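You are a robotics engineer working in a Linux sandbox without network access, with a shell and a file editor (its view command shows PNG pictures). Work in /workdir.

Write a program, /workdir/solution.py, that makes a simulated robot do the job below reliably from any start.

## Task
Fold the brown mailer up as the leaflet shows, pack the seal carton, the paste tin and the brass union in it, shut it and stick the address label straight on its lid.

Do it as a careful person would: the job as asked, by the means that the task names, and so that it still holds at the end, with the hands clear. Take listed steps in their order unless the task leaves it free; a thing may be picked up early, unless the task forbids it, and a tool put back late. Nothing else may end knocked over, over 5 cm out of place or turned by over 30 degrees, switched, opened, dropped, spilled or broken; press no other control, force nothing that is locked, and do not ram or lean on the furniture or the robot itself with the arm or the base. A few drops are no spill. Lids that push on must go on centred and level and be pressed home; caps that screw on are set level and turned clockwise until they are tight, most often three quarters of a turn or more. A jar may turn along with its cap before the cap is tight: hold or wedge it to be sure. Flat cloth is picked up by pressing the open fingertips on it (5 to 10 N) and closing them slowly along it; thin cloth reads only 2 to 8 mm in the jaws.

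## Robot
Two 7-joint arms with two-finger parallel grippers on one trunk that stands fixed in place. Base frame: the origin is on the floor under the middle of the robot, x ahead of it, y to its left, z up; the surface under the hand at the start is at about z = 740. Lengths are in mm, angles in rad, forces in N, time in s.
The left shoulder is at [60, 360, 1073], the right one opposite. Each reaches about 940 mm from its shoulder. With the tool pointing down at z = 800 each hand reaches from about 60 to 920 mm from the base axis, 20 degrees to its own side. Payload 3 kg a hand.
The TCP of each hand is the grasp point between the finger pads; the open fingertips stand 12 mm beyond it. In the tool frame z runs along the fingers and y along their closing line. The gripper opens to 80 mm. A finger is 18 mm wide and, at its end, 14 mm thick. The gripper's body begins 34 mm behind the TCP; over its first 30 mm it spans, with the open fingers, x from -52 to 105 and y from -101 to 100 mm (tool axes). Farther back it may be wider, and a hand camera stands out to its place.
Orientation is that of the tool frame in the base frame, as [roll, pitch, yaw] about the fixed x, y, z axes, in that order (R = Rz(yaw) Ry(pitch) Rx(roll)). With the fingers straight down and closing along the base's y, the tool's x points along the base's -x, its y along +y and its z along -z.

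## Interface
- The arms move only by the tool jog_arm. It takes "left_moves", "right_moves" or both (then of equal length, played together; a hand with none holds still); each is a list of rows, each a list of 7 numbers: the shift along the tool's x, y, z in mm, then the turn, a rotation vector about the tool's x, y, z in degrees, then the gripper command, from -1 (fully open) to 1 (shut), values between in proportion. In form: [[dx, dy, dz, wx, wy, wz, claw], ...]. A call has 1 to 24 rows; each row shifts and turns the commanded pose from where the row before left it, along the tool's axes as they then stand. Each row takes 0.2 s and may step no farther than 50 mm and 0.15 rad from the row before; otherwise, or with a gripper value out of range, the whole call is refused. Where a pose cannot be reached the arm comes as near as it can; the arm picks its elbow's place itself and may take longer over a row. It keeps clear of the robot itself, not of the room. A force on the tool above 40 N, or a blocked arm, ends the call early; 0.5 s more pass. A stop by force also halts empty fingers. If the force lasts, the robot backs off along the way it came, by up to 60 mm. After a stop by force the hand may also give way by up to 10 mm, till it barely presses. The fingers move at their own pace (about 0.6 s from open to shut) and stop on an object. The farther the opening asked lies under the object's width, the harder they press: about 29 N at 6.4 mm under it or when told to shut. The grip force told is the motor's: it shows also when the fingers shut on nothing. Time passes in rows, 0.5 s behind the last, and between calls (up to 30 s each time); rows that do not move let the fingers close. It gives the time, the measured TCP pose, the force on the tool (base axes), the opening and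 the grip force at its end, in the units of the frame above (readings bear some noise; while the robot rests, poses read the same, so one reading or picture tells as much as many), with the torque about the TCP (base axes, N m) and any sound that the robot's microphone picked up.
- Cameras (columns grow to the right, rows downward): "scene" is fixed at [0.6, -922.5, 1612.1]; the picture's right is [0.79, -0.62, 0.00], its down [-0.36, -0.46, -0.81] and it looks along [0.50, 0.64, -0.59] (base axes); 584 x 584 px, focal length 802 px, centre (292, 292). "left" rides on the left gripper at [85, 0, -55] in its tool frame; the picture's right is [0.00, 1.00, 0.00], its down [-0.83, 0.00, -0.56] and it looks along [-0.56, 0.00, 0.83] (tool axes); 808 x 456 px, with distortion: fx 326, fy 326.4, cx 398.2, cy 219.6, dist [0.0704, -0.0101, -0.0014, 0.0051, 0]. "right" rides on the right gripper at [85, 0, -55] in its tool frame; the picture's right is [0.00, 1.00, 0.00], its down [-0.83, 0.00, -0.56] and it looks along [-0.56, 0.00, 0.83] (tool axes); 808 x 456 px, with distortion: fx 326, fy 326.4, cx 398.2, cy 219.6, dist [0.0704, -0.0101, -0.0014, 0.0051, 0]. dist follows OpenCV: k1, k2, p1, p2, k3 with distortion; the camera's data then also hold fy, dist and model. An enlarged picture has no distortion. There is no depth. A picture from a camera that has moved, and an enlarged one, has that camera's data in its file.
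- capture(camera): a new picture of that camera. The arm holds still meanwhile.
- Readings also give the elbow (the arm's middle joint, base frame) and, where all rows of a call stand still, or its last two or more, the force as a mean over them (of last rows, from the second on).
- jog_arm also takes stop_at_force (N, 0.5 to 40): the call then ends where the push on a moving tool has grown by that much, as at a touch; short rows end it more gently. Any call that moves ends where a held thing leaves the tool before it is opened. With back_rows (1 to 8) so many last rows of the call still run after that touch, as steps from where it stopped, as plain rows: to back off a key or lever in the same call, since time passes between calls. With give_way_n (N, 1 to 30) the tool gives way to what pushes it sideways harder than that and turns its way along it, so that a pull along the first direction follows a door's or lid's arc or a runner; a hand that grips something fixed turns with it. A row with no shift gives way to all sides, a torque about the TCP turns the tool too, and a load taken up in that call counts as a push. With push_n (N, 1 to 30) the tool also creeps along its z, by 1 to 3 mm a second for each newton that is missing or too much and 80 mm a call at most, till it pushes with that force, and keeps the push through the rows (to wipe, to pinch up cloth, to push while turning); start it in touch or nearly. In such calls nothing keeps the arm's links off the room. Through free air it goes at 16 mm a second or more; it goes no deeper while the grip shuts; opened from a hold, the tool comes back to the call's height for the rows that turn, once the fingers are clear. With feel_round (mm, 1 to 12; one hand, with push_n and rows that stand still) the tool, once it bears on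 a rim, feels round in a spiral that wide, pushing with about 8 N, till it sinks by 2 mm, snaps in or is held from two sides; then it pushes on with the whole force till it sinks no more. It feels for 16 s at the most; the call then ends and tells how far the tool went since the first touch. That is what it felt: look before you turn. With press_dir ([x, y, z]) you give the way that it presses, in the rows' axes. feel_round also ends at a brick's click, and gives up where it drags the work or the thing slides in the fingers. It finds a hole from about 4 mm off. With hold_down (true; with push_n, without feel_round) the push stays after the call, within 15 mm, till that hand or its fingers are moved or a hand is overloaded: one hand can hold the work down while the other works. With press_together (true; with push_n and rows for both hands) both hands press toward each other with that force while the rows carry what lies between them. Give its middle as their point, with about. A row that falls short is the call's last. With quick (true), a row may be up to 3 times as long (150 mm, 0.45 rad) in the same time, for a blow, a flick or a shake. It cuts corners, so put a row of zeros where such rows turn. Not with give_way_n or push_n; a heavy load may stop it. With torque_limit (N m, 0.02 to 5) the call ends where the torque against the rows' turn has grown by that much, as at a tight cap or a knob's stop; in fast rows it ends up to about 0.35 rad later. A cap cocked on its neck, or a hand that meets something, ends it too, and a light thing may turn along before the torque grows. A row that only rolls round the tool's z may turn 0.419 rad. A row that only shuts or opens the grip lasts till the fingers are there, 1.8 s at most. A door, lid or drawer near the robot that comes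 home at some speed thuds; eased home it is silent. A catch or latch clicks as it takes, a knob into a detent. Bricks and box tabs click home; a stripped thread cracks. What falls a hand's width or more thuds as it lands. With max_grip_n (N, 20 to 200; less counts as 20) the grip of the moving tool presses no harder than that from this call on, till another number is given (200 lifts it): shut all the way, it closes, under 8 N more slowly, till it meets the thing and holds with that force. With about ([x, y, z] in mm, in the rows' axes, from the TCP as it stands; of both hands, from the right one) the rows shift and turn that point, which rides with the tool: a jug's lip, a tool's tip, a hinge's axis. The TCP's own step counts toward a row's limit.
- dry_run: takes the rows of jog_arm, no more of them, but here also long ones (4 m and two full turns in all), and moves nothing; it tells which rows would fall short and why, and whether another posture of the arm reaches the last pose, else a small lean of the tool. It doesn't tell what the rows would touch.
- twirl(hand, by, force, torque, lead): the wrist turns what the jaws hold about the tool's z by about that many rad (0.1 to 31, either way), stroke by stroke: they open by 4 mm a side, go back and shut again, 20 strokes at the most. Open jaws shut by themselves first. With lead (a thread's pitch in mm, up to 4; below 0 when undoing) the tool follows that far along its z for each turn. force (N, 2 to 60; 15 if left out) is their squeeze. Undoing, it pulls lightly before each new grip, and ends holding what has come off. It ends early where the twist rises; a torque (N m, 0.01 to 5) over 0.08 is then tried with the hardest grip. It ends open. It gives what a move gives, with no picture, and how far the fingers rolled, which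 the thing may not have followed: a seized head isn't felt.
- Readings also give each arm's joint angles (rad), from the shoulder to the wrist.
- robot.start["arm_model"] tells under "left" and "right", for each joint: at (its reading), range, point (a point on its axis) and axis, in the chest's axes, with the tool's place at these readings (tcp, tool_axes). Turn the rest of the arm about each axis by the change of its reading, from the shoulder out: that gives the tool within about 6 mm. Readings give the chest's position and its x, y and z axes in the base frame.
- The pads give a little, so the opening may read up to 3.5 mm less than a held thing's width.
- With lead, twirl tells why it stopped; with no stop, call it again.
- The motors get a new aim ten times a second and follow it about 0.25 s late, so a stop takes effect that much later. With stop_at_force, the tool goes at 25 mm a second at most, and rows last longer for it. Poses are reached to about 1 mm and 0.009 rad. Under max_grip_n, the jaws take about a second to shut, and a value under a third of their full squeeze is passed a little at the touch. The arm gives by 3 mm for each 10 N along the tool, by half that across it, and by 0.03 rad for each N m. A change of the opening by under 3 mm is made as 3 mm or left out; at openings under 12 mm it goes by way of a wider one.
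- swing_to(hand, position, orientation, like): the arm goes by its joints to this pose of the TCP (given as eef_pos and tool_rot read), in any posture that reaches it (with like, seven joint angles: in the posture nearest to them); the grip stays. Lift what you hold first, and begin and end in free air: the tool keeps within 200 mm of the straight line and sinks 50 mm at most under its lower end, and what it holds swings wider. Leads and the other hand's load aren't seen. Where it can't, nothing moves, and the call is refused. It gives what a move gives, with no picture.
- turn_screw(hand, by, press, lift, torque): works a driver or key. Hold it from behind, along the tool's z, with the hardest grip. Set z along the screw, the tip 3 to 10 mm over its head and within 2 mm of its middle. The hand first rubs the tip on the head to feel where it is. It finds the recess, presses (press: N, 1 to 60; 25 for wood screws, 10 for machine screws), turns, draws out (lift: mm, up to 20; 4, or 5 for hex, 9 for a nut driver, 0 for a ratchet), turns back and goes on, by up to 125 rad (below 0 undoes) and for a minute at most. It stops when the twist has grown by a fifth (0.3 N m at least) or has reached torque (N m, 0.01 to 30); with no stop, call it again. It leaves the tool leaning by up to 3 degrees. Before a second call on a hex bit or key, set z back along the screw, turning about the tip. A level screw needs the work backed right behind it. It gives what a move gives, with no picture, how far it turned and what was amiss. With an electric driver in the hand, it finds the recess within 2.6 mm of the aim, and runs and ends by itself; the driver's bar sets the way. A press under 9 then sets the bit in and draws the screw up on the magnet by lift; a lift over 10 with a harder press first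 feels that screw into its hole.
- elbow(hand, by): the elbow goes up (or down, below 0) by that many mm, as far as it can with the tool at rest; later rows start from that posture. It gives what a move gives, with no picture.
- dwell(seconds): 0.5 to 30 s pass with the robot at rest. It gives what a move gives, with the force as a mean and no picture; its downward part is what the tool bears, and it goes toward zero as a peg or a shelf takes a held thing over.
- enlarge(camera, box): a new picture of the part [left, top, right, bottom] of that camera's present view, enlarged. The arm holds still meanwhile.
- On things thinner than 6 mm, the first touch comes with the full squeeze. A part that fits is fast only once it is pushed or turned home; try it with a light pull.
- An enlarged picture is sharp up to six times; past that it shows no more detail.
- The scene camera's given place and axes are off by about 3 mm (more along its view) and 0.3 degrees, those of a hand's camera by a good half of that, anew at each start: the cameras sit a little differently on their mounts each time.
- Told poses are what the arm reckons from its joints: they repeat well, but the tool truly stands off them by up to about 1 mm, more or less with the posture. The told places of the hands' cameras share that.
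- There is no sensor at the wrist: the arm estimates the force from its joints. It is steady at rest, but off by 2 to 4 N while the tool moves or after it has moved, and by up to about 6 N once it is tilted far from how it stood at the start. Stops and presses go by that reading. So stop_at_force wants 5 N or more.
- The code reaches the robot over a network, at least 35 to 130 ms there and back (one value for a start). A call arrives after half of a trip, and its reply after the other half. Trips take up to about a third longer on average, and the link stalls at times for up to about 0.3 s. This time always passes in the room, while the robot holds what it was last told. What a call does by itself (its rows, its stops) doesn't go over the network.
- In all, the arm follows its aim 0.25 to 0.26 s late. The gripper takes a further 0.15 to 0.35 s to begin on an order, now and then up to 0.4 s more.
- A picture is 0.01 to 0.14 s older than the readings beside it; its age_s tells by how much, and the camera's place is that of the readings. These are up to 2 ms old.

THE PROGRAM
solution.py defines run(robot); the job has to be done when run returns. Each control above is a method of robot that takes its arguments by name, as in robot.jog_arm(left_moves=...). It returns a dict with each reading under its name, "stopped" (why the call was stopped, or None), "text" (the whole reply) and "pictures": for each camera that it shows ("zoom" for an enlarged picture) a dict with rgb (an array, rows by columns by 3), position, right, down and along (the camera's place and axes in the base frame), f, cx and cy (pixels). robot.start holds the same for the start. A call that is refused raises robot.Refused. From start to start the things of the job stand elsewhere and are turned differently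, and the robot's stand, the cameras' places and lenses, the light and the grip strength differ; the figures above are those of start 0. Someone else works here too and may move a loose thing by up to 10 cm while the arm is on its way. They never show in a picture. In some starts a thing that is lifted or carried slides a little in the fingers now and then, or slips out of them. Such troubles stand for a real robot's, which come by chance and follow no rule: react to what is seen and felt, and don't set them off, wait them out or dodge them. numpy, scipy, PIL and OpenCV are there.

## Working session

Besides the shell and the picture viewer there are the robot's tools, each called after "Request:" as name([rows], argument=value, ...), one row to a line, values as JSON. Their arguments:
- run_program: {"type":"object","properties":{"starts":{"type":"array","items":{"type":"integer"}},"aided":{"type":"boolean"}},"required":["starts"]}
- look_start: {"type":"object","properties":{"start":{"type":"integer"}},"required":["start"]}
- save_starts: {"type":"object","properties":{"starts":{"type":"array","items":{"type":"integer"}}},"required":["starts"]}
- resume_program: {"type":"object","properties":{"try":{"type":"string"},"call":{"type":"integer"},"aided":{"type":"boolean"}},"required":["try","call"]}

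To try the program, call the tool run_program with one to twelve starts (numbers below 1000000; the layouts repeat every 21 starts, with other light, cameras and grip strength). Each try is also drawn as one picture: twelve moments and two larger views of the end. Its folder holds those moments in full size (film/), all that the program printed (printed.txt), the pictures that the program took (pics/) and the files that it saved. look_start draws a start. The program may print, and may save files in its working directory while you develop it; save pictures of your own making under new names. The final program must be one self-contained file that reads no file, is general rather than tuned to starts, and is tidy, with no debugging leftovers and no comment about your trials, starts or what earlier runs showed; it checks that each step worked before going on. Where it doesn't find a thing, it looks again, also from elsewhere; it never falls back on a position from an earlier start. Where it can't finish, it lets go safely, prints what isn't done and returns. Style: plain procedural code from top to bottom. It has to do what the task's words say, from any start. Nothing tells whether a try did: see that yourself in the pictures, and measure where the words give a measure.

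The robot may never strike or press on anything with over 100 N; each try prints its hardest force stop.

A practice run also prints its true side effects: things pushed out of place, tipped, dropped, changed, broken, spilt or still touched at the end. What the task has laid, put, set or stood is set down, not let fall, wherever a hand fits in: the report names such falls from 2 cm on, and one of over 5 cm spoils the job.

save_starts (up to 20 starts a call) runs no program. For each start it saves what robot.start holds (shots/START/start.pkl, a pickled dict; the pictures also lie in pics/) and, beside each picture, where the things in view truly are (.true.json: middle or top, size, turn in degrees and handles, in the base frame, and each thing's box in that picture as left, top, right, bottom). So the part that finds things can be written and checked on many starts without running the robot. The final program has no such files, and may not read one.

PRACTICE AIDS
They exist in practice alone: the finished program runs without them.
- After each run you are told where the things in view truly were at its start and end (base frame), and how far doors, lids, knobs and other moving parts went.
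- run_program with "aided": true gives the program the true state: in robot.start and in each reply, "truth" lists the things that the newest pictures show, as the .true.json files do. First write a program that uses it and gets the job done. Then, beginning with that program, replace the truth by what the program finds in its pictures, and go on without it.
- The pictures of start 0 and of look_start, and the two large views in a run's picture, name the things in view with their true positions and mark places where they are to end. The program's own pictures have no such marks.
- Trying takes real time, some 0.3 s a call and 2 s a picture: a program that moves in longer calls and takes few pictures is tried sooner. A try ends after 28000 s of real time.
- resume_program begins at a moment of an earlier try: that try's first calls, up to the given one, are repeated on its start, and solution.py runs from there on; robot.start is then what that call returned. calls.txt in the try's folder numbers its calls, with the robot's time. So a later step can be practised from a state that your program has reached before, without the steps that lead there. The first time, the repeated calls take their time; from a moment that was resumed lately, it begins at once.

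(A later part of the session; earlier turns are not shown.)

```bash
cd /workdir && cat src/a_base.py src/c_fold.py
```

```text
from types import SimpleNamespace

import cv2
import numpy as np
from scipy.spatial.transform import Rotation as Rot

# Sides are +1 (right) and -1 (left). The mailer's frame has its origin on the table under the middle of
# the bottom panel, x along the long side to the right, y toward the lid and z up.
HAND = {1: "right", -1: "left"}
TIP, THICK, WIDE = 12.3, 14.3, 18.0     # fingertip beyond the TCP, its thickness and its width
NARROW, OPEN = 6.0, 78.0                # jaw openings for pushing with both fingers or with one
HALF = 53.5                             # middle of the bottom to the front and back creases
Z = np.array([0.0, 0.0, 1.0])
SIZE = {"seal carton": (60, 40), "paste tin": (49, 49), "brass union": (46, 20)}

S = SimpleNamespace(robot=None, read={}, aim={}, gap={}, loaded=set(), table=740.0,
                    origin=np.zeros(3), axes=np.eye(3), goods={})


class Failed(Exception):
    """A step could not be brought to its end."""


class Stopped(Failed):
    """A move ended early."""


def spin(axis, degrees):
    axis = np.asarray(axis, float)
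    return Rot.from_rotvec(np.radians(degrees) * axis / np.linalg.norm(axis)).as_matrix()


def unit(degrees):
    return np.array([np.cos(np.radians(degrees)), np.sin(np.radians(degrees))])


def heading(v):
    return float(np.degrees(np.arctan2(v[1], v[0])))


def wrap(degrees, period=360.0):
    return (degrees + period / 2) % period - period / 2


# ---------------------------------------------------------------- moving the arms

def note(reply):
    S.read.update({k: v for k, v in reply.items() if k != "pictures"})
    return reply


def measured(s):
    h = HAND[s]
    return np.array(S.read[h + "_eef_pos"], float), Rot.from_euler("xyz", S.read[h + "_tool_rot"]).as_matrix()


def force(s):
    return np.array(S.read[HAND[s] + "_wrist_force"], float)


def opening(s):
    return S.read[HAND[s] + "_opening"]


def claw(gap):
    return float(np.clip(1 - gap / 40, -1, 1))


def move(s, *poses, step=45.0, still=0, **options):
    """Take one hand through poses (point, axes, opening); None keeps a part."""
    p, R = S.aim[s]
    rows = []
    for pose in poses:
        q, Q, gap = (tuple(pose) + (None, None))[:3]
        q = p if q is None else np.asarray(q, float)
        Q = R if Q is None else Q
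        S.gap[s] = S.gap[s] if gap is None else gap
        w = Rot.from_matrix(R.T @ Q).as_rotvec()
        n = max(1, int(np.ceil(max(np.linalg.norm(q - p) / step, np.linalg.norm(w) / 0.14))))
        for _ in range(n):
            rows.append([*map(float, R.T @ (q - p) / n), *map(float, np.degrees(w) / n), claw(S.gap[s])])
            R = R @ Rot.from_rotvec(w / n).as_matrix()
        p, R = q, Q
    rows += [[0.0] * 6 + [claw(S.gap[s])]] * still
    for i in range(0, len(rows), 24):
        reply = note(S.robot.jog_arm(**{HAND[s] + "_moves": rows[i:i + 24]}, **options))
        if reply["stopped"] or "out of reach" in reply["text"]:
            debug_stop(s, reply, p)
            for side in (HAND if reply["stopped"] else [s]):
                S.aim[side] = measured(side)
            raise Stopped(reply["stopped"] or "the %s hand did not reach its pose" % HAND[s])
    S.aim[s] = p, R


def jaws(s, gap):
    return move(s, (None, None, gap), still=3)


def wait(seconds):
    note(S.robot.dwell(seconds=seconds))


def press(s, newtons, hold=False):
    """Creep along the fingers till they push with this force; with hold the push stays on."""
    for last in (False, False, True):
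        try:
            return move(s, still=6, push_n=newtons, **({"hold_down": True} if hold else {}))
        except Stopped:
            if last:
                raise


def back_off(s, distance=40.0):
    """Draw the hand back along its fingers, and take its aim from where it then stands."""
    p, R = S.aim[s]
    move(s, (p - distance * R[:, 2],), step=20, still=1)
    S.aim[s] = measured(s)


def upright(camera):
    """Fingers straight down, with the hand's camera toward this direction of the base frame."""
    x = np.array([camera[0], camera[1], 0.0]) / np.hypot(camera[0], camera[1])
    return np.column_stack([x, np.cross(-Z, x), -Z])


def tilt_of(R):
    axis = np.cross(-Z, R[:, 2])
    return axis / max(np.linalg.norm(axis), 1e-9) * np.arccos(np.clip(-R[2, 2], -1, 1))


def travel(s, pose):
    """Go straight to a pose in free air. The wrist turns by way of the outward side, clear of its stop."""
    (p, R), (q, Q) = S.aim[s], pose[:2]
    tilts = [tilt_of(A) for A in (R, Q)]
    turns = [(s * (heading(Rot.from_rotvec(-t).apply(A[:, 0])) - 180) + 75) % 360 - 75
             for t, A in zip(tilts, (R, Q))]
    n = int(abs(turns[1] - turns[0]) // 30) + 1
    way = [(p + (q - p) * u, Rot.from_rotvec(tilts[0] + (tilts[1] - tilts[0]) * u).as_matrix()
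            @ upright(unit(180 + s * (turns[0] + (turns[1] - turns[0]) * u))), *pose[2:])
           for u in np.arange(1, n + 1) / n]
    return move(s, *way)


# ---------------------------------------------------------------- poses in the mailer's frame

def place_mailer(x, y, yaw):
    S.origin, S.axes = np.array([x, y, S.table]), spin(Z, yaw)


def at(x, y, z):
    return S.origin + S.axes @ [x, y, z]


def tool(camera, lean=(0, 0)):
    """Tool axes with the camera toward one direction and the hand leaning toward another by so many degrees."""
    R = upright(S.axes @ [*camera, 0])
    if np.hypot(*lean) > 0:
        R = spin(np.cross(Z, S.axes @ [*lean, 0]), np.hypot(*lean)) @ R
    return R


def tips(point, R, gap, finger=None, depth=0.0):
    """The pose with the middle of the fingertips at a point, or else with the tip of the finger that lies
    toward a given direction there, at some depth behind its pad."""
    p = at(*point) - TIP * R[:, 2]
    if finger is not None:
        p = p - R[:, 1] * np.sign(R[:, 1] @ S.axes @ [*finger, 0]) * (gap / 2 + depth)
    return p, R, gap


def swung(pose, pivot, axis, degrees):
    """A pose turned about an axis of the mailer's frame."""
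    T, c = spin(S.axes @ axis, degrees), at(*pivot)
    return (c + T @ (pose[0] - c), T @ pose[1], *pose[2:])


def drawn_back(pose, distance):
    return (pose[0] - distance * pose[1][:, 2], *pose[1:])


def aside(s, R=None, gap=None):
    """Bring a hand to its waiting place beside the mailer and turn it there."""
    hub = at(s * 290, 0, 130)
    if np.linalg.norm(S.aim[s][0] - hub) > 5:
        move(s, (np.append(S.aim[s][0][:2], max(S.aim[s][0][2], hub[2])),))
    travel(s, (hub, S.aim[s][1] if R is None else R, gap))


# ---------------------------------------------------------------- folding

X = np.array([1.0, 0.0, 0.0])
Y = np.array([0.0, 1.0, 0.0])
FRONT_CREASE, BACK_CREASE = (0, -HALF, 1.5), (0, HALF, 1.5)


def fold_front():
    """Take the overhanging front wall by its faces, start the back crease with it, then stand it up."""
    def held(angle, gap=0.0):
        return swung((at(62, -HALF, 54.5), tool((1, 0)), gap), FRONT_CREASE, X, 90 - angle)

    stay = tips((-66, 74, 8), tool((0, 1), (-14, 12)), 14)
    travel(-1, drawn_back(stay, 120))
    move(-1, drawn_back(stay, 12))
    move(-1, stay, step=6)
    press(-1, 12, hold=True)
    report("held")
    fork = (at(62, -HALF - 50, 1.5), held(20)[1], 30)
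    aside(1, tool((1, 0)), 30)
    move(1, (at(110, -115, 110),), (at(62, -135, 60), held(55)[1]), drawn_back(fork, 40))
    move(1, fork, step=10)
    move(1, held(20, 14), step=6, still=1)
    jaws(1, 0)
    report("fork")
    move(1, *[swung(held(20), BACK_CREASE, X, -a) for a in range(5, 56, 5)])
    wait(3)
    report("base up")
    move(1, *[swung(held(20), BACK_CREASE, X, -a) for a in range(50, 24, -5)])
    back_off(-1, 110)
    aside(-1)
    move(1, *[swung(held(20), BACK_CREASE, X, -a) for a in range(20, -1, -5)])
    report("base down")
    move(1, *[held(a) for a in range(27, 119, 7)])
    wait(5)
    report("front up")
    move(1, *[held(a) for a in range(112, 69, -7)])
    jaws(1, 40)
    back_off(1, 90)
    aside(1)
    report("front rest")


def fold_back():
    """Push the lid over toward the front till the back wall is folded far enough to stand by itself."""
    def behind(radius, angle, gap=OPEN, lean=10):
        y, z = np.array([HALF, 1.5]) + radius * unit(angle) + 1.5 * unit(angle - 90)
        return tips((-20, y, z), tool((-1, 0), (0, lean)), gap, (0, -1), THICK)

    stay = tips((180, 0, 14), tool((1, 0), (20, 0)), 70)
    travel(1, drawn_back(stay, 120))
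    move(1, drawn_back(stay, 12))
    move(1, stay, step=6)
    press(1, 14, hold=True)
    start = behind(222, 10, NARROW, 0)
    travel(-1, (start[0] + 130 * Z, *start[1:]))
    move(-1, start)
    report("behind")
    move(-1, *[behind(205, a, NARROW, 0) for a in (14, 20, 26, 32, 40)], step=12)
    report("40")
    move(-1, *[behind(200, a, NARROW, 0) for a in (48, 56, 64, 72, 80)], step=15)
    over = [(197, 90), (195, 100), (195, 110), (195, 120), (195, 128), (190, 135), (150, 138), (100, 139), (52, 139)]
    move(-1, *[behind(r, a, gap) for (r, a), gap in zip(over, (20, 35, 50, 65) + (OPEN,) * 5)], step=15)
    report("139")
    move(-1, behind(47, 152), step=2)
    wait(10)
    report("overfold")
    move(-1, behind(52, 139), step=4)
    move(-1, *[behind(*o) for o in over[::-1]], behind(195, 80), behind(200, 70), step=15)
    back_off(-1, 70)
    move(-1, (at(-200, 100, 270),))
    aside(-1)
    back_off(1, 100)
    report("back rest")


def wall_hold(s, gap=0.0):
    """The pose in which a hand holds the upright front wall, leaning away from the other hand."""
    return at(s * 52, -HALF, 44), tool((s, 0), (s * 25, 0)), gap


def take_front_wall(s, leaning):
    grip = swung(wall_hold(s, 60), FRONT_CREASE, X, leaning)
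    aside(s, grip[1], 60)
    high = drawn_back(grip, 70)
    move(s, (high[0] - 25 * S.axes[:, 1],), (drawn_back(grip, 30)[0] - 8 * S.axes[:, 1],))
    move(s, grip, step=12)
    jaws(s, 0)
    move(s, wall_hold(s), step=4)
    move(s, (wall_hold(s)[0] - 2 * Z,), step=1.5)
    report("wall taken")


def carry_mailer(s, x, y):
    """Slide the mailer by its held front wall to a place, square to the robot."""
    place_mailer(x, y, -90)
    move(s, (wall_hold(s)[0] + Z, wall_hold(s)[1]), step=8)
    move(s, (wall_hold(s)[0] - 2 * Z,), step=1.5)


def leave_front_wall(s):
    jaws(s, 40)
    move(s, (drawn_back(S.aim[s], 70)[0] - 12 * S.axes[:, 1],), step=20)
    aside(s)


def around(hinge, radius, angle):
    """Where the middle of a fingertip stands when it pushes a flap to this angle: outward, and off its wall."""
    normal = unit(angle - 90)
    return np.array([hinge, 0]) + radius * unit(angle) + normal * (1.5 + np.abs(normal) @ [THICK / 2, WIDE / 2])


def fold_front_ear(s):
    def pushing(angle):
        x, off = around(90, 33, angle)
        return tips((s * x, off - HALF, 31), tool((0, -1)), OPEN, (-s, 0), THICK / 2)

    aside(s, tool((0, -1)), OPEN)
    move(s, drawn_back(pushing(-25), 70), pushing(-25))
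    move(s, *[pushing(a) for a in range(-10, 161, 10)], step=8)
    wait(8)
    report("front ear")
    move(s, *[pushing(a) for a in range(150, 59, -15)], step=10)
    back_off(s, 70)
    report("front ear rest")


def fold_back_ear(s):
    """The wing above the ear bars the way round, so the ear is first pulled forward from the side."""
    def pulling(x, off):
        return tips((s * x, HALF - off, 14), tool((s, 0), (s * 30, 0)), OPEN, (0, 1))

    def pushing(angle):
        x, off = around(90, 33, angle)
        wall = np.interp(angle, [90, 160], [86, 66])
        y, z = np.array([HALF, 1.5]) + 24 * unit(180 - wall) * [-1, 1] + off * unit(90 + wall)
        return tips((s * x, y, z), tool((0, -1), (0, -25)), OPEN, (-s, 0), THICK / 2)

    aside(s, pulling(0, 0)[1], OPEN)
    move(s, drawn_back(pulling(170, -24), 70), pulling(170, -24))
    move(s, pulling(124, -24), pulling(124, 10), pulling(120, 25), pulling(113, 37), step=10)
    wait(3)
    report("pulled")
    move(s, pulling(124, 20), pulling(170, 15), step=15)
    back_off(s, 80)
    aside(s, pushing(0)[1], OPEN)
    outside = (pushing(35)[0] + s * 35 * S.axes[:, 0], *pushing(35)[1:])
    move(s, drawn_back(outside, 60), outside)
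    report("pull rest")
    move(s, *[pushing(a) for a in range(40, 161, 10)], step=8)
    wait(8)
    report("back ear")
    move(s, *[pushing(a) for a in range(150, 59, -15)], step=10)
    back_off(s, 80)
    report("back ear rest")


def on_flap(outer, over, along):
    """A point on the outer face of the inner side wall, with the outer wall at one angle and the inner wall
    turned over from it by another."""
    return (np.array([93.3, 1.5]) + 57.9 * unit(outer) + 6.9 * unit(outer + min(over, 90))
            + along * unit(outer + over) + 1.5 * unit(outer + over - 90))


def side_pose(s, point, gap, lean, finger, depth=0.0, y=-6):
    return tips((s * point[0], y, point[1]), tool((0, -1), (s * lean, 0)), gap, (s * finger, 0), depth)


def raise_side(s):
    """Tip the blank by the held front wall, get a finger under the side flap and fold it up."""
    aside(s, side_pose(s, (0, 0), OPEN, 30, 1)[1], OPEN)
    hold = wall_hold(-s)
    move(-s, (hold[0] + S.axes @ [0, 4, 32], hold[1]), step=6)
    report("tipped")
    move(s, side_pose(s, (250, 70), OPEN, 30, 1, y=-28), side_pose(s, (240, 12), OPEN, 30, 1, y=-28))
    move(s, side_pose(s, (203, 11), OPEN, 30, 1, y=-28), step=15)
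    move(-s, (hold[0] + 5 * Z,), step=6)
    move(-s, (hold[0] - 2 * Z,), step=1.5)
    report("under")
    up = ((20, 0, OPEN, 30), (32, 6, OPEN, 30), (45, 14, 60, 30), (58, 24, 40, 25), (70, 36, 35, 20))
    way = [side_pose(s, on_flap(a, b, 42), gap, lean, 1) for a, b, gap, lean in up]
    move(s, *way, step=10)
    report("side up")
    move(s, *way[::-1][:4], side_pose(s, (245, 55), OPEN, 30, 1), step=15)
    back_off(s, 80)
    report("side rest")


def stand_back_wall(s):
    def behind(y, z):
        return tips((s * 55, y, z), tool((0, -1)), OPEN, (-s, 0), THICK / 2)

    aside(s, tool((0, -1)), OPEN)
    move(s, (at(s * 280, -20, 250),), behind(165, 240), behind(165, 180))
    move(s, behind(100, 188), behind(47, 192), step=10)
    report("erect")
    move(s, behind(75, 192), step=10)
    move(s, behind(75, 240), (at(s * 280, -20, 250),))


def close_side(s):
    """Roll the side flap over the ears, squeeze its tabs to their slots and press them home."""
    def inner(point, gap, lean):
        return side_pose(s, point, gap, lean, -1, THICK)

    aside(s, inner((0, 0), 55, 22)[1], 55)
    move(s, inner((235, 110), 55, 22), inner((235, 40), 55, 22))
    move(s, *[inner(on_flap(a, b, 57) - [0, 14], 55, 22) for a, b in ((30, 0), (45, 5), (60, 8), (75, 10), (88, 12))],
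         *[inner(on_flap(90, b, 46), 55, 22) for b in (30, 50, 65)], step=10)
    report("over")
    for over, lean, outside in ((78, 25, 102), (90, 25, 97), (100, 22, 95.5), (110, 19, 95.5), (120, 16, 95.5),
                                (135, 9, 95.5), (150, 0, 95.5)):
        point = on_flap(90, over, 37)
        move(s, side_pose(s, point, (outside - point[0]) / unit(lean)[0], lean, -1), step=6, still=1)
    report("150")
    move(s, side_pose(s, (96, 24), 26, -8, 1), step=6, still=2)
    move(s, (side_pose(s, (95, 24), 16, -8, 1)[0], None, 0), step=6, still=4)
    report("squeeze")
    for newtons in (18, 28):
        move(s, still=7, push_n=newtons, max_grip_n=20)
    report("squeeze 2")
    move(s, (None, None, 30), still=3, max_grip_n=200)
    back_off(s, 70)
    top = tips((s * 88, -6, 70), tool((0, -1)), NARROW, (s, 0), THICK / 2)
    move(s, drawn_back(top, 25), still=3)
    move(s, top, step=8)
    for newtons in (10, 20):
        press(s, newtons)
        report("top")
    wait(2)
    back_off(s, 35)
    move(s, (at(s * 150, -6, 130),))
    report("side done")
```

```bash
cd /workdir && cat src/d_goods.py src/e_shut.py src/y_debug.py src/z_run.py go.sh build.sh
```

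```text
# ---------------------------------------------------------------- the goods

SHOULDER = np.array([60.0, 360.0])


def grasp(spot, closing, lean, height, gap):
    """The left hand's pose over a spot, closing along a heading and leaning toward its camera."""
    camera = unit(170 + wrap(closing + 90 - 170, 180))
    R = spin(np.cross(Z, [*camera, 0]), lean) @ upright(camera)
    return np.array([*spot, S.table + height + 6]) - (TIP - 6) * R[:, 2], R, gap


def pick(name, closing, width, lean):
    spot = S.goods[name][0]
    travel(-1, grasp(spot, closing, lean, 60, width + 16))
    move(-1, grasp(spot, closing, lean, 5, None), step=15)
    move(-1, (None, None, 0), still=7, max_grip_n=20)
    move(-1, (S.aim[-1][0] + 24 * Z,), step=12)
    report("picked", ())


def park(name, place):
    spot, yaw = S.goods[name]
    long, short = SIZE[name]
    away = heading(spot - SHOULDER)
    closing, width = min((yaw, long), (yaw + 90, short), key=lambda c: abs(wrap(c[0] - away - 90, 180)))
    if long == short:
        closing = away + 90
    lean = np.clip((np.linalg.norm(spot - SHOULDER) - 770) / 3.5, 0, 26)
    pick(name, closing, width, lean)
    move(-1, grasp(place, closing, lean, 29, 0), step=30)
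    move(-1, grasp(place, closing, lean, 6, 0), step=8)
    move(-1, (None, None, width + 16), still=3, max_grip_n=200)
    move(-1, (S.aim[-1][0] + 55 * Z,))
    S.goods[name] = np.array(place, float), yaw


def pack(name, x, y, lean):
    spot, yaw = S.goods[name]
    closing, width = (yaw + 90, SIZE[name][1]) if name == "seal carton" else (yaw, SIZE[name][0])
    pick(name, 90 if name == "paste tin" else closing, width, lean)

    def inside(x, y, z):
        return tips((x, y, z), tool((0, -1), (0, -lean)), 0)

    low = 18.5 + 0.43 * lean
    travel(-1, inside(-255, 110, 30))
    move(-1, inside(-255, y, 30), inside(-205, y - 15, 34))
    move(-1, inside(-200, y - 15, 82), inside(x, y - 0.16 * lean * 6, 82))
    move(-1, inside(x, y, low + 5), step=20)
    move(-1, inside(x, y, low), step=3)
    move(-1, (None, None, width + 6), still=3, max_grip_n=200)
    report("packed", ("left",))
    move(-1, drawn_back(S.aim[-1], 62), step=20)
    move(-1, (at(-255, -30, 100),), (at(-255, 110, 90),))


# ---------------------------------------------------------------- shutting

LID_CREASE = np.array([55.5, 59.8])     # y and z, with the back wall standing
LID, TUCK = 103.4, 51.3


def take_side_wall(s):
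    grip = tips((s * 90, -24, 34), tool((0, -1), (0, -22)), 40)
    aside(s, grip[1], 40)
    move(s, (at(s * 200, -60, 110),), drawn_back(grip, 55))
    move(s, grip, step=12)
    jaws(s, 0)
    move(s, (grip[0] - 2 * Z,), step=1.5)


def leave_side_wall(s):
    jaws(s, 40)
    back_off(s, 55)
    move(s, (at(s * 200, -60, 110),))
    aside(s)


def fold_wing(s):
    def pushing(angle):
        x, off = around(82, 38, angle)
        give = np.interp(angle, [0, 60, 90, 150], [0, -4, 0, 6])
        R = tool((0, -1), (s * 25, np.interp(angle, [100, 150], [0, -15])))
        return tips((s * x, LID_CREASE[0] - off + give, LID_CREASE[1] + 50), R, OPEN, (-s, 0), THICK / 2)

    aside(s, pushing(0)[1], OPEN)
    move(s, (pushing(-25)[0] + s * 50 * S.axes[:, 0],), pushing(-25))
    move(s, *[pushing(a) for a in range(-10, 81, 10)], step=8)
    report("wing 80")
    move(s, *[pushing(a) for a in range(90, 161, 10)], step=8)
    wait(8)
    report("wing")
    move(s, *[pushing(a) for a in range(150, 59, -15)], step=10)
    aside(s)
    report("wing rest")


def fold_tuck():
    """Take the tuck flap by its faces and roll it forward, bearing down so that the mailer stays put."""
    crease = (0, LID_CREASE[0] + 1, LID_CREASE[1] + LID)

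    def held(angle, gap=0.0):
        p, R, gap = swung((at(*crease) + 40 * Z, tool((-1, 0)), gap), crease, X, angle)
        return p + S.axes @ [0, 8, -2] * min(angle / 20, 1), R, gap

    aside(-1, tool((-1, 0)), 60)
    move(-1, (at(-200, 30, 250),), drawn_back(held(0, 60), 45))
    move(-1, held(0, 60), step=12)
    jaws(-1, 0)
    move(-1, *[held(a) for a in range(5, 46, 5)])
    report("tuck 45")
    move(-1, *[held(a) for a in range(50, 86, 5)])
    wait(5)
    report("tuck")
    move(-1, *[held(a) for a in range(78, 44, -8)])
    jaws(-1, 40)
    back_off(-1, 60)
    report("tuck rest")


def on_lid(lid, along):
    return LID_CREASE + along * unit(90 + lid) + 1.5 * unit(lid)


def on_tuck(lid, tuck, along):
    return LID_CREASE + LID * unit(90 + lid) + along * unit(90 + lid + tuck) + 1.5 * unit(lid + tuck)


def straddling(lid, tuck):
    """One fingertip on the tuck flap, the other at the same height on the lid."""
    y, z = on_tuck(lid, tuck, 34)
    gap = on_lid(lid, (z - on_lid(lid, 0)[1]) / unit(lid)[0])[0] - y
    return tips((0, y, z), tool((-1, 0)), gap, (0, -1))


def shut_lid():
    def near(lid, tuck, gap=50):
        y, z = on_tuck(lid, tuck, 34)
        return tips((0, y, z), tool((-1, 0)), gap, (0, -1))

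    move(-1, (near(0, 45)[0] + 50 * Z, tool((-1, 0)), 50))
    move(-1, near(0, 40), near(3, 60), near(6, 80), near(12, 95), near(22, 104), step=6)
    report("tuck down")
    for lid in (32, 40, 47, 53, 58, 62, 67):
        move(-1, straddling(lid, 110), step=5, still=1)
        report("lid %d" % lid)
    move(-1, tips((0, 18, 73), tool((-1, 0)), OPEN, (0, 1)), step=5, still=1)
    move(-1, tips((0, -25, 68), tool((-1, 0)), OPEN, (0, 1)), step=6)
    report("lid low")
    move(-1, tips((0, -30, 58), tool((-1, 0)), OPEN, (0, 1)), step=2)
    wait(10)
    report("lid pressed")
    back_off(-1, 60)
    report("lid rest")


np.set_printoptions(precision=1, suppress=True, linewidth=200)
D = SimpleNamespace(truth={}, fresh={})
_note = note
def note(reply):
    if reply.get("truth"):
        D.fresh = {t["name"]: t for t in reply["truth"]}; D.truth.update(D.fresh)
    for l in reply.get("text", "").split("\n"):
        if l.startswith("heard"): print("   ", l)
    if "left_joint angles" in reply:
        with open("joints.txt", "a") as f: print("%.1f" % reply["time"], np.array(reply["left_joint angles"]), np.array(reply["right_joint angles"]), file=f)
    return _note(reply)
def debug_stop(s, reply, p):
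    known = ('time', 'left_', 'right_', 'chest', 'left joints', 'right joints', 'stop')
    print("  !!", HAND[s], "t=%.0f" % reply["time"], (reply["stopped"] or "")[:90], "err", S.axes.T @ (measured(s)[0] - p),
          [l[55:170] for l in reply["text"].split("\n") if not l.startswith(known)], np.array(S.read[HAND[s] + "_joint angles"]))
    D.n = getattr(D, "n", 0) + 1
    if D.n > 4: raise Failed("too many stops")
def short(n): return n[13:].replace("right ", "R").replace("left ", "L").replace(" wall", "").replace("front", "f").replace("back", "b").replace(" ear", "E").replace("lid wing", "wing").replace("wall ", "")
def report(tag, cams=("left", "right")):
    seen = {}
    for c in cams:
        note(S.robot.capture(camera=c)); seen.update(D.fresh)
    m = D.truth["brown mailer"]
    print("%-14s t=%.0f" % (tag, S.read["time"]), " ".join("%s=%.0f" % (short(n), t["now"]) for n, t in sorted(seen.items()) if "now" in t and abs(t["now"]) > 1.5 and abs(t["now"] - 90) > (3.5 if "ear" in n or "inner" in n or "outer" in n or "top" in n else -1)),
          "| d", (S.axes.T @ (np.array(m["centre"]) - S.origin)).round(), m["yaw"], m["tilt"], "L", (S.axes.T @ force(-1)).round(), "R", (S.axes.T @ force(1)).round(), "o %.0f %.0f" % (opening(-1), opening(1)), "q3 %.1f %.1f" % (S.read["left_joint angles"][2], S.read["right_joint angles"][2]))
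PIV = {'back wall': (0, 53.5), 'front wall': (0, -53.5), 'left outer wall': (-93.3, 0), 'right outer wall': (93.3, 0)}
def true_pose():
    T = {}
    for c in ("scene", "left", "right"):
        note(S.robot.capture(camera=c)); T.update(D.fresh)
    a = [(0, 0)]; b = [D.truth['brown mailer']['centre'][:2]]
    for n, p in PIV.items():
        if 'brown mailer ' + n in T: a.append(p); b.append(T['brown mailer ' + n]['pivot'][:2])
    a = np.array(a, float); b = np.array(b, float); th = D.truth['brown mailer']['yaw']
    if len(a) > 2:
        A = a - a.mean(0); B = b - b.mean(0); th = np.degrees(np.arctan2((A[:, 0] * B[:, 1] - A[:, 1] * B[:, 0]).sum(), (A * B).sum()))
    place_mailer(*(b.mean(0) - spin(Z, th)[:2, :2] @ a.mean(0)), th)
    print("pose", S.origin[:2], round(th, 1))
def begin(robot):
    S.robot = robot; note(robot.start)
    for s in HAND:
        S.aim[s] = measured(s); S.gap[s] = 0 if S.read[HAND[s] + "_grasp_force"] > 15 else opening(s)
def true_goods():
    for n in SIZE:
        if n in D.truth: S.goods[n] = np.array(D.truth[n]["centre"][:2]), D.truth[n]["yaw"]
def dev_drag(goal):
    for _ in range(4):
        d = np.array(goal) - S.origin[:2]
        if np.linalg.norm(d) < 6: break
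        p = tips((0, 0, 8), tool((0, -1)), OPEN)
        travel(1, drawn_back(p, 120)); move(1, drawn_back(p, 12)); move(1, p, step=6); press(1, 10)
        move(1, (S.aim[1][0] + [*(d * min(1.45, 150 / np.linalg.norm(d))), 0],), step=10, push_n=10); back_off(1, 150); true_pose()
def dev_pack():
    for a in (("brass union",15,-31,0),("paste tin",31,7,10),("seal carton",-36,-8,0)):
        for k in range(5):
            true_pose(); true_goods(); print(a[0], S.goods[a[0]])
            if abs(S.axes.T @ (np.append(S.goods[a[0]][0], 0) - S.origin))[0] < 85: break
            try: pack(*a); break
            except Stopped as e:
                D.n = 0; move(-1, (S.aim[-1][0] + 60 * Z, None, 60), max_grip_n=200)
def run(robot):
    begin(robot)
    true_pose(); move(-1,(at(-255,-30,130),)); aside(-1); take_side_wall(1);fold_wing(-1);leave_side_wall(1);true_pose();take_side_wall(-1);fold_wing(1);leave_side_wall(-1);true_pose();fold_tuck();true_pose();shut_lid();true_pose()
#!/bin/sh
# usage: go.sh 'python statements'  -> dev main
printf 'def run(robot):\n    begin(robot)\n    %s\n' "$1" > src/z_run.py; sh build.sh
cat src/a_base.py $(ls src/[b-x]_*.py) src/y_debug.py src/z_run.py > solution.py; python3 -m pyflakes solution.py 2>/dev/null; python3 -c "import ast;ast.parse(open('solution.py').read())"
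```

Request:
resume_program(try="043_start5", call=423, aided=true)

```text
start 5: the program crashed; ended at 675 s after 68 calls; force stops 0; side effects: spk mailer flap is still touched; spk seals was dropped, not set down; seal carton was let fall 10 cm into its place; picture: runs/044_start5/film.png
truly, at the start (base frame, mm): brown mailer middle [568.0, 37.0, 741.0], turned -88.0 degrees; seal carton middle [861.0, 227.0, 748.0], turned 61.0 degrees; brown mailer inside top [572.0, 37.0, 743.0], turned -88.0 degrees; paste tin middle [662.0, 410.0, 748.0], turned -124.0 degrees; brass union middle [528.0, 280.0, 748.0], turned 19.0 degrees; address label middle [795.0, -230.0, 815.0], turned -116.0 degrees; brown mailer right inner wall middle [574.0, -150.0, 741.0], turned to 0.0 degrees (shut 90.0, open 0.0); brown mailer right wall top middle [573.0, -118.0, 741.0], turned to 0.0 degrees (shut 90.0, open 0.0); brown mailer right back ear middle [653.0, -74.0, 741.0], turned to 0.0 degrees (shut 90.0, open 0.0); brown mailer right outer wall middle [572.0, -86.0, 741.0], turned to -0.0 degrees (shut 90.0, open 0.0); brown mailer left inner wall middle [561.0, 223.0, 741.0], turned to 0.0 degrees (shut 90.0, open 0.0); brown mailer left wall top middle [563.0, 192.0, 741.0], turned to 0.0 degrees (shut 90.0, open 0.0); brown mailer right lid wing middle [735.0, -61.0, 741.0], turned to 0.0 degrees (shut 90.0, open 0.0); brown mailer left front ear middle [483.0, 147.0, 741.0], turned to -0.0 degrees (shut 90.0, open 0.0); label feeder middle [836.0, -250.0, 777.0], turned -116.0 degrees; brown mailer left outer wall middle [564.0, 159.0, 741.0], turned to -0.0 degrees (shut 90.0, open 0.0)
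truly, at the end (base frame, mm): brown mailer middle [643.0, 152.0, 749.0], turned -91.0 degrees; seal carton middle [636.0, 184.0, 758.0], turned -6.0 degrees; brown mailer inside top [646.0, 151.0, 751.0], turned -91.0 degrees; paste tin middle [646.0, 116.0, 759.0], turned -130.0 degrees; brass union middle [605.0, 137.0, 754.0], turned 84.0 degrees; address label middle [795.0, -230.0, 815.0], turned -116.0 degrees; brown mailer tuck flap middle [609.0, 152.0, 915.0], turned to 20.1 degrees (shut 90.0, open 0.0); brown mailer lid middle [658.0, 151.0, 857.0], turned to 24.3 degrees (shut 90.0, open 0.0); brown mailer right lid wing middle [638.0, 72.0, 846.0], turned to 98.3 degrees (shut 90.0, open 0.0); brown mailer left lid wing middle [642.0, 232.0, 846.0], turned to 94.9 degrees (shut 90.0, open 0.0); brown mailer right wall top middle [633.0, 61.0, 806.0], turned to 87.3 degrees (shut 90.0, open 0.0); brown mailer left wall top middle [637.0, 242.0, 807.0], turned to 87.1 degrees (shut 90.0, open 0.0); brown mailer front wall middle [586.0, 153.0, 770.0], turned to 90.1 degrees (shut 90.0, open 0.0); brown mailer back wall middle [691.0, 150.0, 785.0], turned to 91.3 degrees (shut 90.0, open 0.0); brown mailer right inner wall middle [636.0, 65.0, 778.0], turned to 92.0 degrees (shut 90.0, open 0.0); brown mailer left inner wall middle [641.0, 238.0, 779.0], turned to 92.5 degrees (shut 90.0, open 0.0)
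truly, parts that move: brown mailer right inner wall turns from 90 (shut) to 0 (open) degrees: 0 at the start, 0 to 93.2 on the way, 92 at the end; brown mailer right wall top turns from 90 (shut) to 0 (open) degrees: 0 at the start, 0 to 89.1 on the way, 87.3 at the end; brown mailer right back ear turns from 90 (shut) to 0 (open) degrees: 0 at the start, 0 to 90 on the way, 89.5 at the end; brown mailer right outer wall turns from 90 (shut) to 0 (open) degrees: -0 at the start, -0 to 90.5 on the way, 89.5 at the end; brown mailer left inner wall turns from 90 (shut) to 0 (open) degrees: 0 at the start, 0 to 92.7 on the way, 92.5 at the end; brown mailer left wall top turns from 90 (shut) to 0 (open) degrees: 0 at the start, 0 to 88 on the way, 87.1 at the end; brown mailer right lid wing turns from 90 (shut) to 0 (open) degrees: 0 at the start, 0 to 165.8 on the way, 98.3 at the end; brown mailer left front ear turns from 90 (shut) to 0 (open) degrees: -0 at the start, -0 to 89.5 on the way, 89.5 at the end
    heard: thud
pose [561.3 154.4] -91.6
wing 80        t=596 f=90 Lwing=68 | d [-1. -1.  4.] -91.0 2 L [-4.  2. -0.] R [ 3. -1.  8.] o 78 10 q3 -0.4 -0.4
wing           t=607 f=90 Lwing=164 | d [1. 4. 2.] -93.0 0 L [-2. -3. -1.] R [-0.  2. -0.] o 78 9 q3 -0.2 -0.4
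wing rest      t=612 b=89 f=90 lid=5 | d [0. 2. 2.] -92.0 0 L [-0. -1. -0.] R [ 1. -0.  5.] o 78 9 q3 -0.5 -0.4
pose [563.  153.7] -91.8
wing 80        t=634 b=90 f=90 Lwing=95 Rwing=76 | d [2. 0. 2.] -93.0 1 L [-2. -3.  2.] R [ 4.  3. -1.] o 9 78 q3 -0.3 0.3
wing           t=645 Lwing=95 Rwing=166 | d [1. 4. 2.] -91.0 0 L [-1. -2.  2.] R [ 1. -1.  0.] o 9 78 q3 -0.3 0.3
wing rest      t=650 b=89 f=90 Lwing=95 lid=5 | d [1. 2. 2.] -92.0 0 L [-0. -0.  2.] R [1. 1. 1.] o 9 78 q3 -0.3 0.4
pose [564.7 152.7] -91.5
tuck 45        t=673 b=91 f=90 Lwing=95 lid=22 Rwing=98 tuck flap=16 | d [-1. 65.  6.] -91.0 4 L [-1. -1. -0.] R [ 4. -1. -0.] o 3 78 q3 -1.1 0.4
  !! left t=675  err [ 0.8  8.1 19.8] ['n: row 3 (row 3: joint 6 at its end (1 is at the shoulder); short by 4.0 mm and 0.087 rad)'] [ 1.5  0.7 -1.1  2.5 -0.1 -0.6 -0.7]
Traceback (most recent call last):
  File "solution.py", line 643, in run
    true_pose(); move(-1,(at(-255,-30,130),)); aside(-1); take_side_wall(1);fold_wing(-1);leave_side_wall(1);true_pose();take_side_wall(-1);fold_wing(1);leave_side_wall(-1);true_pose();fold_tuck();true_pose();shut_lid();true_pose()
                                                                                                                                                                                         ~~~~~~~~~^^
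  File "solution.py", line 536, in fold_tuck
    move(-1, *[held(a) for a in range(50, 86, 5)])
    ~~~~^^^^^^^^^^^^^^^^^^^^^^^^^^^^^^^^^^^^^^^^^^
  File "solution.py", line 91, in move
    raise Stopped(reply["stopped"] or "the %s hand did not reach its pose" % HAND[s])
<run_path>.Stopped: the left hand did not reach its pose
```

View /workdir/runs/044_start5/film.png

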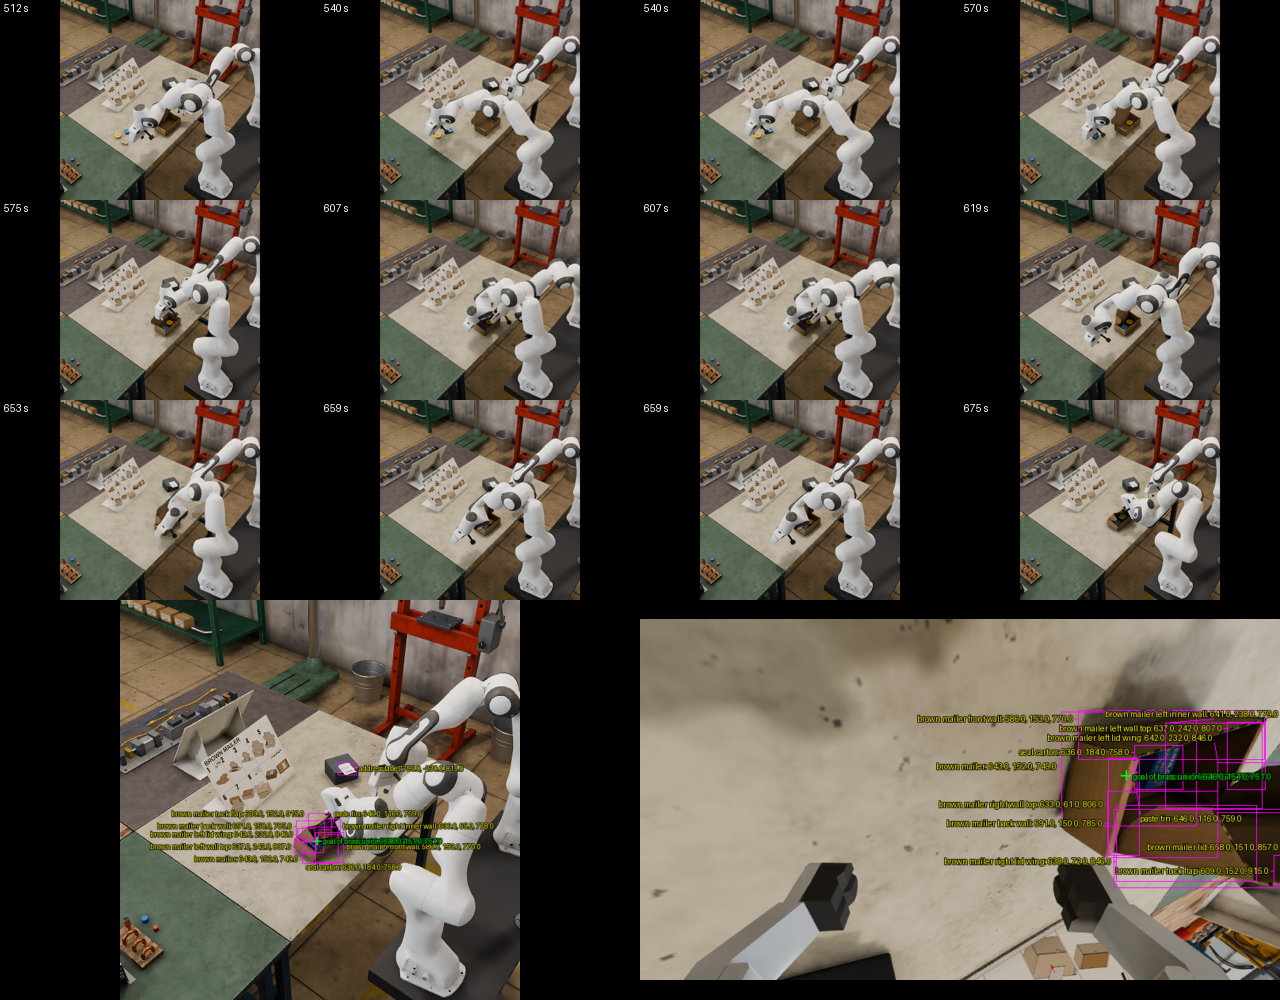

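```bash
cd /workdir && ls runs/044_start5/pics | tail -40; tail -30 runs/044_start5/calls.txt; cat tmp/mont.py
```

```text
487_left.json
487_left.png
488_right.json
488_right.png
492_left.json
492_left.png
493_right.json
493_right.png
497_left.json
497_left.png
498_right.json
498_right.png
504_scene.json
504_scene.png
505_left.json
505_left.png
506_right.json
506_right.png
515_left.json
515_left.png
516_right.json
516_right.png
519_left.json
519_left.png
520_right.json
520_right.png
524_left.json
524_left.png
525_right.json
525_right.png
532_scene.json
532_scene.png
533_left.json
533_left.png
534_right.json
534_right.png
540_left.json
540_left.png
541_right.json
541_right.png
462 629.7 s jog_arm
463 631.3 s jog_arm
464 634.3 s jog_arm
465 634.4 s capture
466 634.5 s capture
467 636.7 s jog_arm
468 645.3 s dwell
469 645.4 s capture
470 645.5 s capture
471 648.3 s jog_arm
472 649.1 s jog_arm
473 650.3 s jog_arm
474 650.4 s capture
475 650.5 s capture
476 653.0 s jog_arm
477 654.4 s jog_arm
478 655.7 s jog_arm
479 656.6 s jog_arm
480 658.6 s jog_arm
481 658.7 s capture
482 658.8 s capture
483 659.1 s capture
484 662.1 s jog_arm
485 665.3 s jog_arm
486 667.4 s jog_arm
487 669.4 s jog_arm
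488 672.6 s jog_arm
489 672.7 s capture
490 672.8 s capture
491 674.8 s jog_arm
import sys,cv2,numpy as np,glob,os
# usage: mont.py out cols width files...
out=sys.argv[1];cols=int(sys.argv[2]);w=int(sys.argv[3]);fs=sys.argv[4:]
ims=[]
for f in fs:
    i=cv2.imread(f);i=cv2.resize(i,(w,int(i.shape[0]*w/i.shape[1])),interpolation=cv2.INTER_AREA)
    cv2.putText(i,os.path.basename(f)[:-4],(3,14),0,0.5,(0,255,255),1);ims.append(i)
R=[]
for k in range(0,len(ims),cols):
    r=ims[k:k+cols];h=max(i.shape[0] for i in r)
    r=[np.vstack([i,np.zeros((h-i.shape[0],w,3),np.uint8)]) for i in r]+[np.zeros((h,w,3),np.uint8)]*(cols-len(r))
    R.append(np.hstack(r))
cv2.imwrite(out,np.vstack(R))
```

```bash
cd /workdir && cat tmp/fake.py tmp/t4.py tmp/call.sh; cat runs/043_start5/printed.txt | tail -20; cat runs/044_start5/calls.txt | sed -n 420,462p | tr '\n' ';'
```

```text
"offline kinematic robot: integrates rows, tracks IK, logs worst clearances between report() tags"
import sys,pickle,numpy as np
sys.path.insert(0,'/workdir/tmp')
import arm
from arm import frames,Q0,LO,HI,MI,spheres,hpts,hdist,std
from scipy.spatial.transform import Rotation as Rot
def ik(h,p,R,q,n=6):
    if h=='left': p=MI@p;R=MI@R@MI
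    q=q.copy()
    for i in range(n):
        F=frames(q);T=F[-1];e=np.r_[(p-T[:3,3])/300,Rot.from_matrix(R@T[:3,:3].T).as_rotvec()]
        Fa=np.array(F[:7]);J=np.r_[(np.cross(Fa[:,:3,2],T[:3,3]-Fa[:,:3,3])/300).T,Fa[:,:3,2].T]
        Ji=J.T@np.linalg.inv(J@J.T+1e-3*np.eye(6));d=Ji@e+(np.eye(7)-np.linalg.pinv(J)@J)@((Q0-q)*[1,1,1,1,1,1,0]*0.08*(i<n-2))
        q=np.clip(q+d*min(1,0.3/max(1e-9,abs(d).max())),LO,HI)
    T=frames(q)[-1]
    return q,np.linalg.norm(p-T[:3,3])+Rot.from_matrix(R@T[:3,:3].T).magnitude()*57
class Fake:
    class Refused(Exception): pass
    def __init__(s,start=5,obst=None):
        d=pickle.load(open(f'/workdir/shots/{start}/start.pkl','rb'));s.start=d;s.obst=obst
        s.P={h:[np.array(d[h+'_eef_pos'],float),Rot.from_euler('xyz',d[h+'_tool_rot']).as_matrix(),80.] for h in('left','right')}
        s.q={h:std(d[h+'_joint angles']) for h in s.P};s.t=0;s.reset();s.calls=0;s.c={}
        for h in s.P: s.cache(h)
    def cache(s,h): s.c[h]=(spheres(h,s.q[h]),hpts(*s.P[h],step=20),hpts(*s.P[h],step=40,which=(0,1,2)))
    def reset(s): s.w=dict(link=999,hlink=999,hand=999,low=999,lim=9,err=0,obst=999,q2=9)
    def reply(s):
        r=dict(stopped=None,text='',time=s.t);s.calls+=1
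        for h,(p,R,o) in s.P.items():
            q=s.q[h];r.update({h+'_eef_pos':p.copy(),h+'_tool_rot':Rot.from_matrix(R).as_euler('xyz'),h+'_opening':max(o,3),h+'_wrist_force':[0,0,0],h+'_grasp_force':37 if o<1 else 0,h+'_joint angles':[q[0],q[1],q[2],-q[3],q[4],np.pi-q[5],q[6]-np.pi/4]})
        return r
    def check(s,h,err):
        s.cache(h);(a,pa,_),(b,pb,_)=s.c['left'],s.c['right'];w=s.w;L,R=s.P['left'],s.P['right']
        w['link']=min(w['link'],(np.linalg.norm(a[:,None,:3]-b[None,:,:3],axis=2)-a[:,None,3]-b[None,:,3]).min())
        w['hlink']=min(w['hlink'],(hdist(a[:,:3],*R)-a[:,3]).min(),(hdist(b[:,:3],*L)-b[:,3]).min())
        if np.linalg.norm(L[0]-R[0])<300: w['hand']=min(w['hand'],hdist(pa,*R).min())
        sp,pp,pts=s.c[h];pts=pts[pts[:,0]>425];sp2=sp[sp[:,0]+sp[:,3]>425]
        w['low']=min([w['low']]+list(pts[:,2]-740)+list(sp2[:,2]-sp2[:,3]-740))
        w['lim']=min(w['lim'],np.minimum(s.q[h]-LO,HI-s.q[h]).min());w['err']=max(w['err'],err);w['q2']=min(w['q2'],s.q[h][1])
        if s.obst is not None:
            X=s.obst() if callable(s.obst) else s.obst
            w['obst']=min(w['obst'],hdist(X,*s.P[h],which=(0,1,2,3)).min(),(np.linalg.norm(X[:,None]-sp[None,:,:3],axis=2)-sp[None,:,3]).min())
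    def jog_arm(s,left_moves=None,right_moves=None,**k):
        for h,rows in(('left',left_moves),('right',right_moves)):
            for r in rows or []:
                assert np.linalg.norm(r[:3])<=50 and np.radians(np.linalg.norm(r[3:6]))<=.15
                P=s.P[h];P[0]=P[0]+P[1]@r[:3];P[1]=P[1]@Rot.from_rotvec(np.radians(r[3:6])).as_matrix();P[2]=40*(1-r[6])
                if any(r[:6]): s.q[h],e=ik(h,P[0],P[1],s.q[h]);s.check(h,e)
                s.t+=.2
        s.t+=.6;return s.reply()
    def dwell(s,seconds): s.t+=seconds;return s.reply()
    def capture(s,camera): return s.reply()
def load(start=5,**k):
    import glob
    g={};src=''.join(open(f).read() for f in sorted(glob.glob('/workdir/src/[a-x]_*.py')));exec(src,g);rb=Fake(start,**k);S=g['S'];S.robot=rb;g['note'](rb.start)
    for s in(1,-1): S.aim[s]=g['measured'](s);S.gap[s]=80
    def report(tag,*a,**k):
        w=rb.w;bad=[n for n,l in(('link',-10),('hlink',14),('hand',6),('low',5),('lim',.1),('obst',4),('q2',.08)) if w[n]<l]+['err']*int(w['err']>2)
        if bad or g.get('ALL'): print('%-16s'%tag,{n:round(float(v),2 if n in('lim','q2') else None) for n,v in w.items() if v<900},bad)
        rb.reset()
    g['report']=report;g['debug_stop']=lambda *a:None
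    return g,rb

import cv2
def rot(ax,d): return Rot.from_rotvec(np.radians(d)*np.array(ax,float)).as_matrix()
def rectp(x0,x1,y0,y1): return [(x0,y0),(x1,y0),(x1,y1),(x0,y1)]
def samp(poly,st=7):
    P=np.array(poly,float);out=[]
    for a,b in zip(P,np.roll(P,-1,0)): out+=list(np.linspace(a,b,int(np.linalg.norm(b-a)/st)+2))
    lo,hi=P.min(0),P.max(0)
    out+=[(x,y) for x in np.arange(lo[0],hi[0],18) for y in np.arange(lo[1],hi[1],18) if cv2.pointPolygonTest(P.astype(np.float32),(float(x),float(y)),False)>0]
    return np.c_[np.array(out),np.full(len(out),1.5)]
def mailer(f=0,b=0,lid=0,tuck=0,fe=(0,0),be=(0,0),wing=(0,0),side=((0,0,0),(0,0,0))):
    "points in the mailer frame; pairs are (left,right)"
    def T(P,piv,ax,d): return (P-piv)@rot(ax,d).T+piv
    B=lambda P:T(P,np.array([0,53.5,1.5]),(1,0,0),b);L=lambda P:B(T(P,np.array([0,111.8,1.5]),(1,0,0),lid));F=lambda P:T(P,np.array([0,-53.5,1.5]),(1,0,0),-f)
    out=[samp(rectp(-93.3,93.3,-53.5,53.5)),F(samp(rectp(-90,90,-112.5,-53.5))),B(samp(rectp(-90,90,53.5,111.8))),L(samp(rectp(-82,82,111.8,215.2))),
         L(T(samp([(-77,215),(77,215),(77,252),(63,266.5),(-63,266.5),(-77,252)]),np.array([0,215.2,1.5]),(1,0,0),tuck))]
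    for i,m in enumerate((np.array([-1,1,1]),np.ones(3))):
        H=lambda P,x,d:T(P,np.array([x,0,1.5]),(0,-1,0),d)
        ear=samp([(90,109.5),(114,108),(139.5,94),(139.5,60),(136,56.5),(90,56.5)]);o,t,n=side[i]
        out+=[m*B(H(ear,90,be[i])),m*F(H(ear*[1,-1,1],90,fe[i])),m*L(H(samp([(82,208.5),(131,191),(131,157),(115,135),(105,124),(95,117),(82,114)]),82,wing[i])),
              m*H(samp(rectp(93.3,151.2,-55,55)),93.3,o),m*H(H(H(samp(rectp(158.1,217,-50,50)),158.1,n),151.2,t),93.3,o)]
    return np.vstack(out)
import sys;sys.path.insert(0,'tmp')
from fake import *
g,rb=load();globals().update(g);g['ALL']=len(sys.argv)>1
place_mailer(560,150,-90)
travel(-1,(np.array([550,400,1000.]),upright([0,1])));aside(1,tool((1,0)));aside(-1,tool((0,-1)));g['report']('go')
S.goods={'seal carton':(np.array([760,384.]),61),'paste tin':(np.array([790,471.]),0),'brass union':(np.array([700,490.]),19)}
TR=dict(f=90,b=88,fe=(90,90),be=(90,90),side=((90,90,90),)*2)
def ob(**k): rb.obst=mailer(**{**TR,**k})@S.axes.T+S.origin
ob(lid=2);pack('brass union',15,-31,0);pack('paste tin',31,7,10);pack('seal carton',-36,-8,0)
R_=g['report'];take_side_wall(1);R_('take');ob(wing=(170,0));fold_wing(-1);ob(wing=(94,0));leave_side_wall(1);take_side_wall(-1);R_('take');ob(wing=(94,170));fold_wing(1);ob(wing=(94,94));leave_side_wall(-1);R_('leave')
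ob(wing=(94,94),lid=-5,tuck=80);fold_tuck();ob(wing=(94,94),lid=85,tuck=90);shut_lid()
#!/bin/sh
# last jog call at or before time $2 in run number $1
awk -v t=$2 '$4=="jog_arm" && $2<=t+0.6 {l=$0} END{print l}' /workdir/runs/$1_*/calls.txt
picked         t=568  | d [ 0. -0.  1.] -91.0 0 L [ 0. -0.  0.] R [ 2.  2. -2.] o 39 40 q3 -0.6 0.8
  !! left t=574 stopped in row 6 (left hand): the held thing left the tool; the commanded pose is now the  err [ 0.9 -1.9  0.4] [] [ 0.9  0.4 -0.5  2.3  0.4  0.5  0. ]
pose [561.2 154.4] -91.3
seal carton (array([543., 183.]), -9.0)
pose [561.2 154.4] -91.3
  !! right t=581  err [23.1 -2.5  2.6] ['an: row 6 (row 6: the arm would meet the other arm; short by 23.0 mm and 0.0 rad)'] [ 1.3  0.5 -0.5  2.2 -0.1  0.2  1. ]
Traceback (most recent call last):
  File "solution.py", line 643, in run
    dev_pack(); true_pose(); take_side_wall(1);fold_wing(-1);leave_side_wall(1);true_pose();take_side_wall(-1);fold_wing(1);leave_side_wall(-1);true_pose();fold_tuck();true_pose();shut_lid();true_pose()
                             ~~~~~~~~~~~~~~^^^
  File "solution.py", line 490, in take_side_wall
    move(s, (at(s * 200, -60, 110),), drawn_back(grip, 55))
    ~~~~^^^^^^^^^^^^^^^^^^^^^^^^^^^^^^^^^^^^^^^^^^^^^^^^^^^
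  File "solution.py", line 91, in move
    raise Stopped(reply["stopped"] or "the %s hand did not reach its pose" % HAND[s])
<run_path>.Stopped: the right hand did not reach its pose
420 570.0 s jog_arm;421 571.6 s jog_arm;422 573.4 s jog_arm;423 574.9 s jog_arm;424 575.0 s capture;425 575.1 s capture;426 575.2 s capture;427 576.8 s jog_arm;428 577.6 s jog_arm;429 578.6 s jog_arm;430 581.6 s jog_arm;431 584.2 s jog_arm;432 586.5 s jog_arm;433 588.5 s jog_arm;434 589.5 s jog_arm;435 591.1 s jog_arm;436 592.7 s jog_arm;437 595.7 s jog_arm;438 595.8 s capture;439 595.9 s capture;440 598.1 s jog_arm;441 606.7 s dwell;442 606.8 s capture;443 606.9 s capture;444 609.7 s jog_arm;445 610.6 s jog_arm;446 611.8 s jog_arm;447 611.9 s capture;448 612.0 s capture;449 613.8 s jog_arm;450 615.2 s jog_arm;451 616.6 s jog_arm;452 617.4 s jog_arm;453 618.5 s jog_arm;454 618.6 s capture;455 618.7 s capture;456 618.9 s capture;457 620.5 s jog_arm;458 622.8 s jog_arm;459 625.1 s jog_arm;460 626.9 s jog_arm;461 627.9 s jog_arm;462 629.7 s jog_arm;
```

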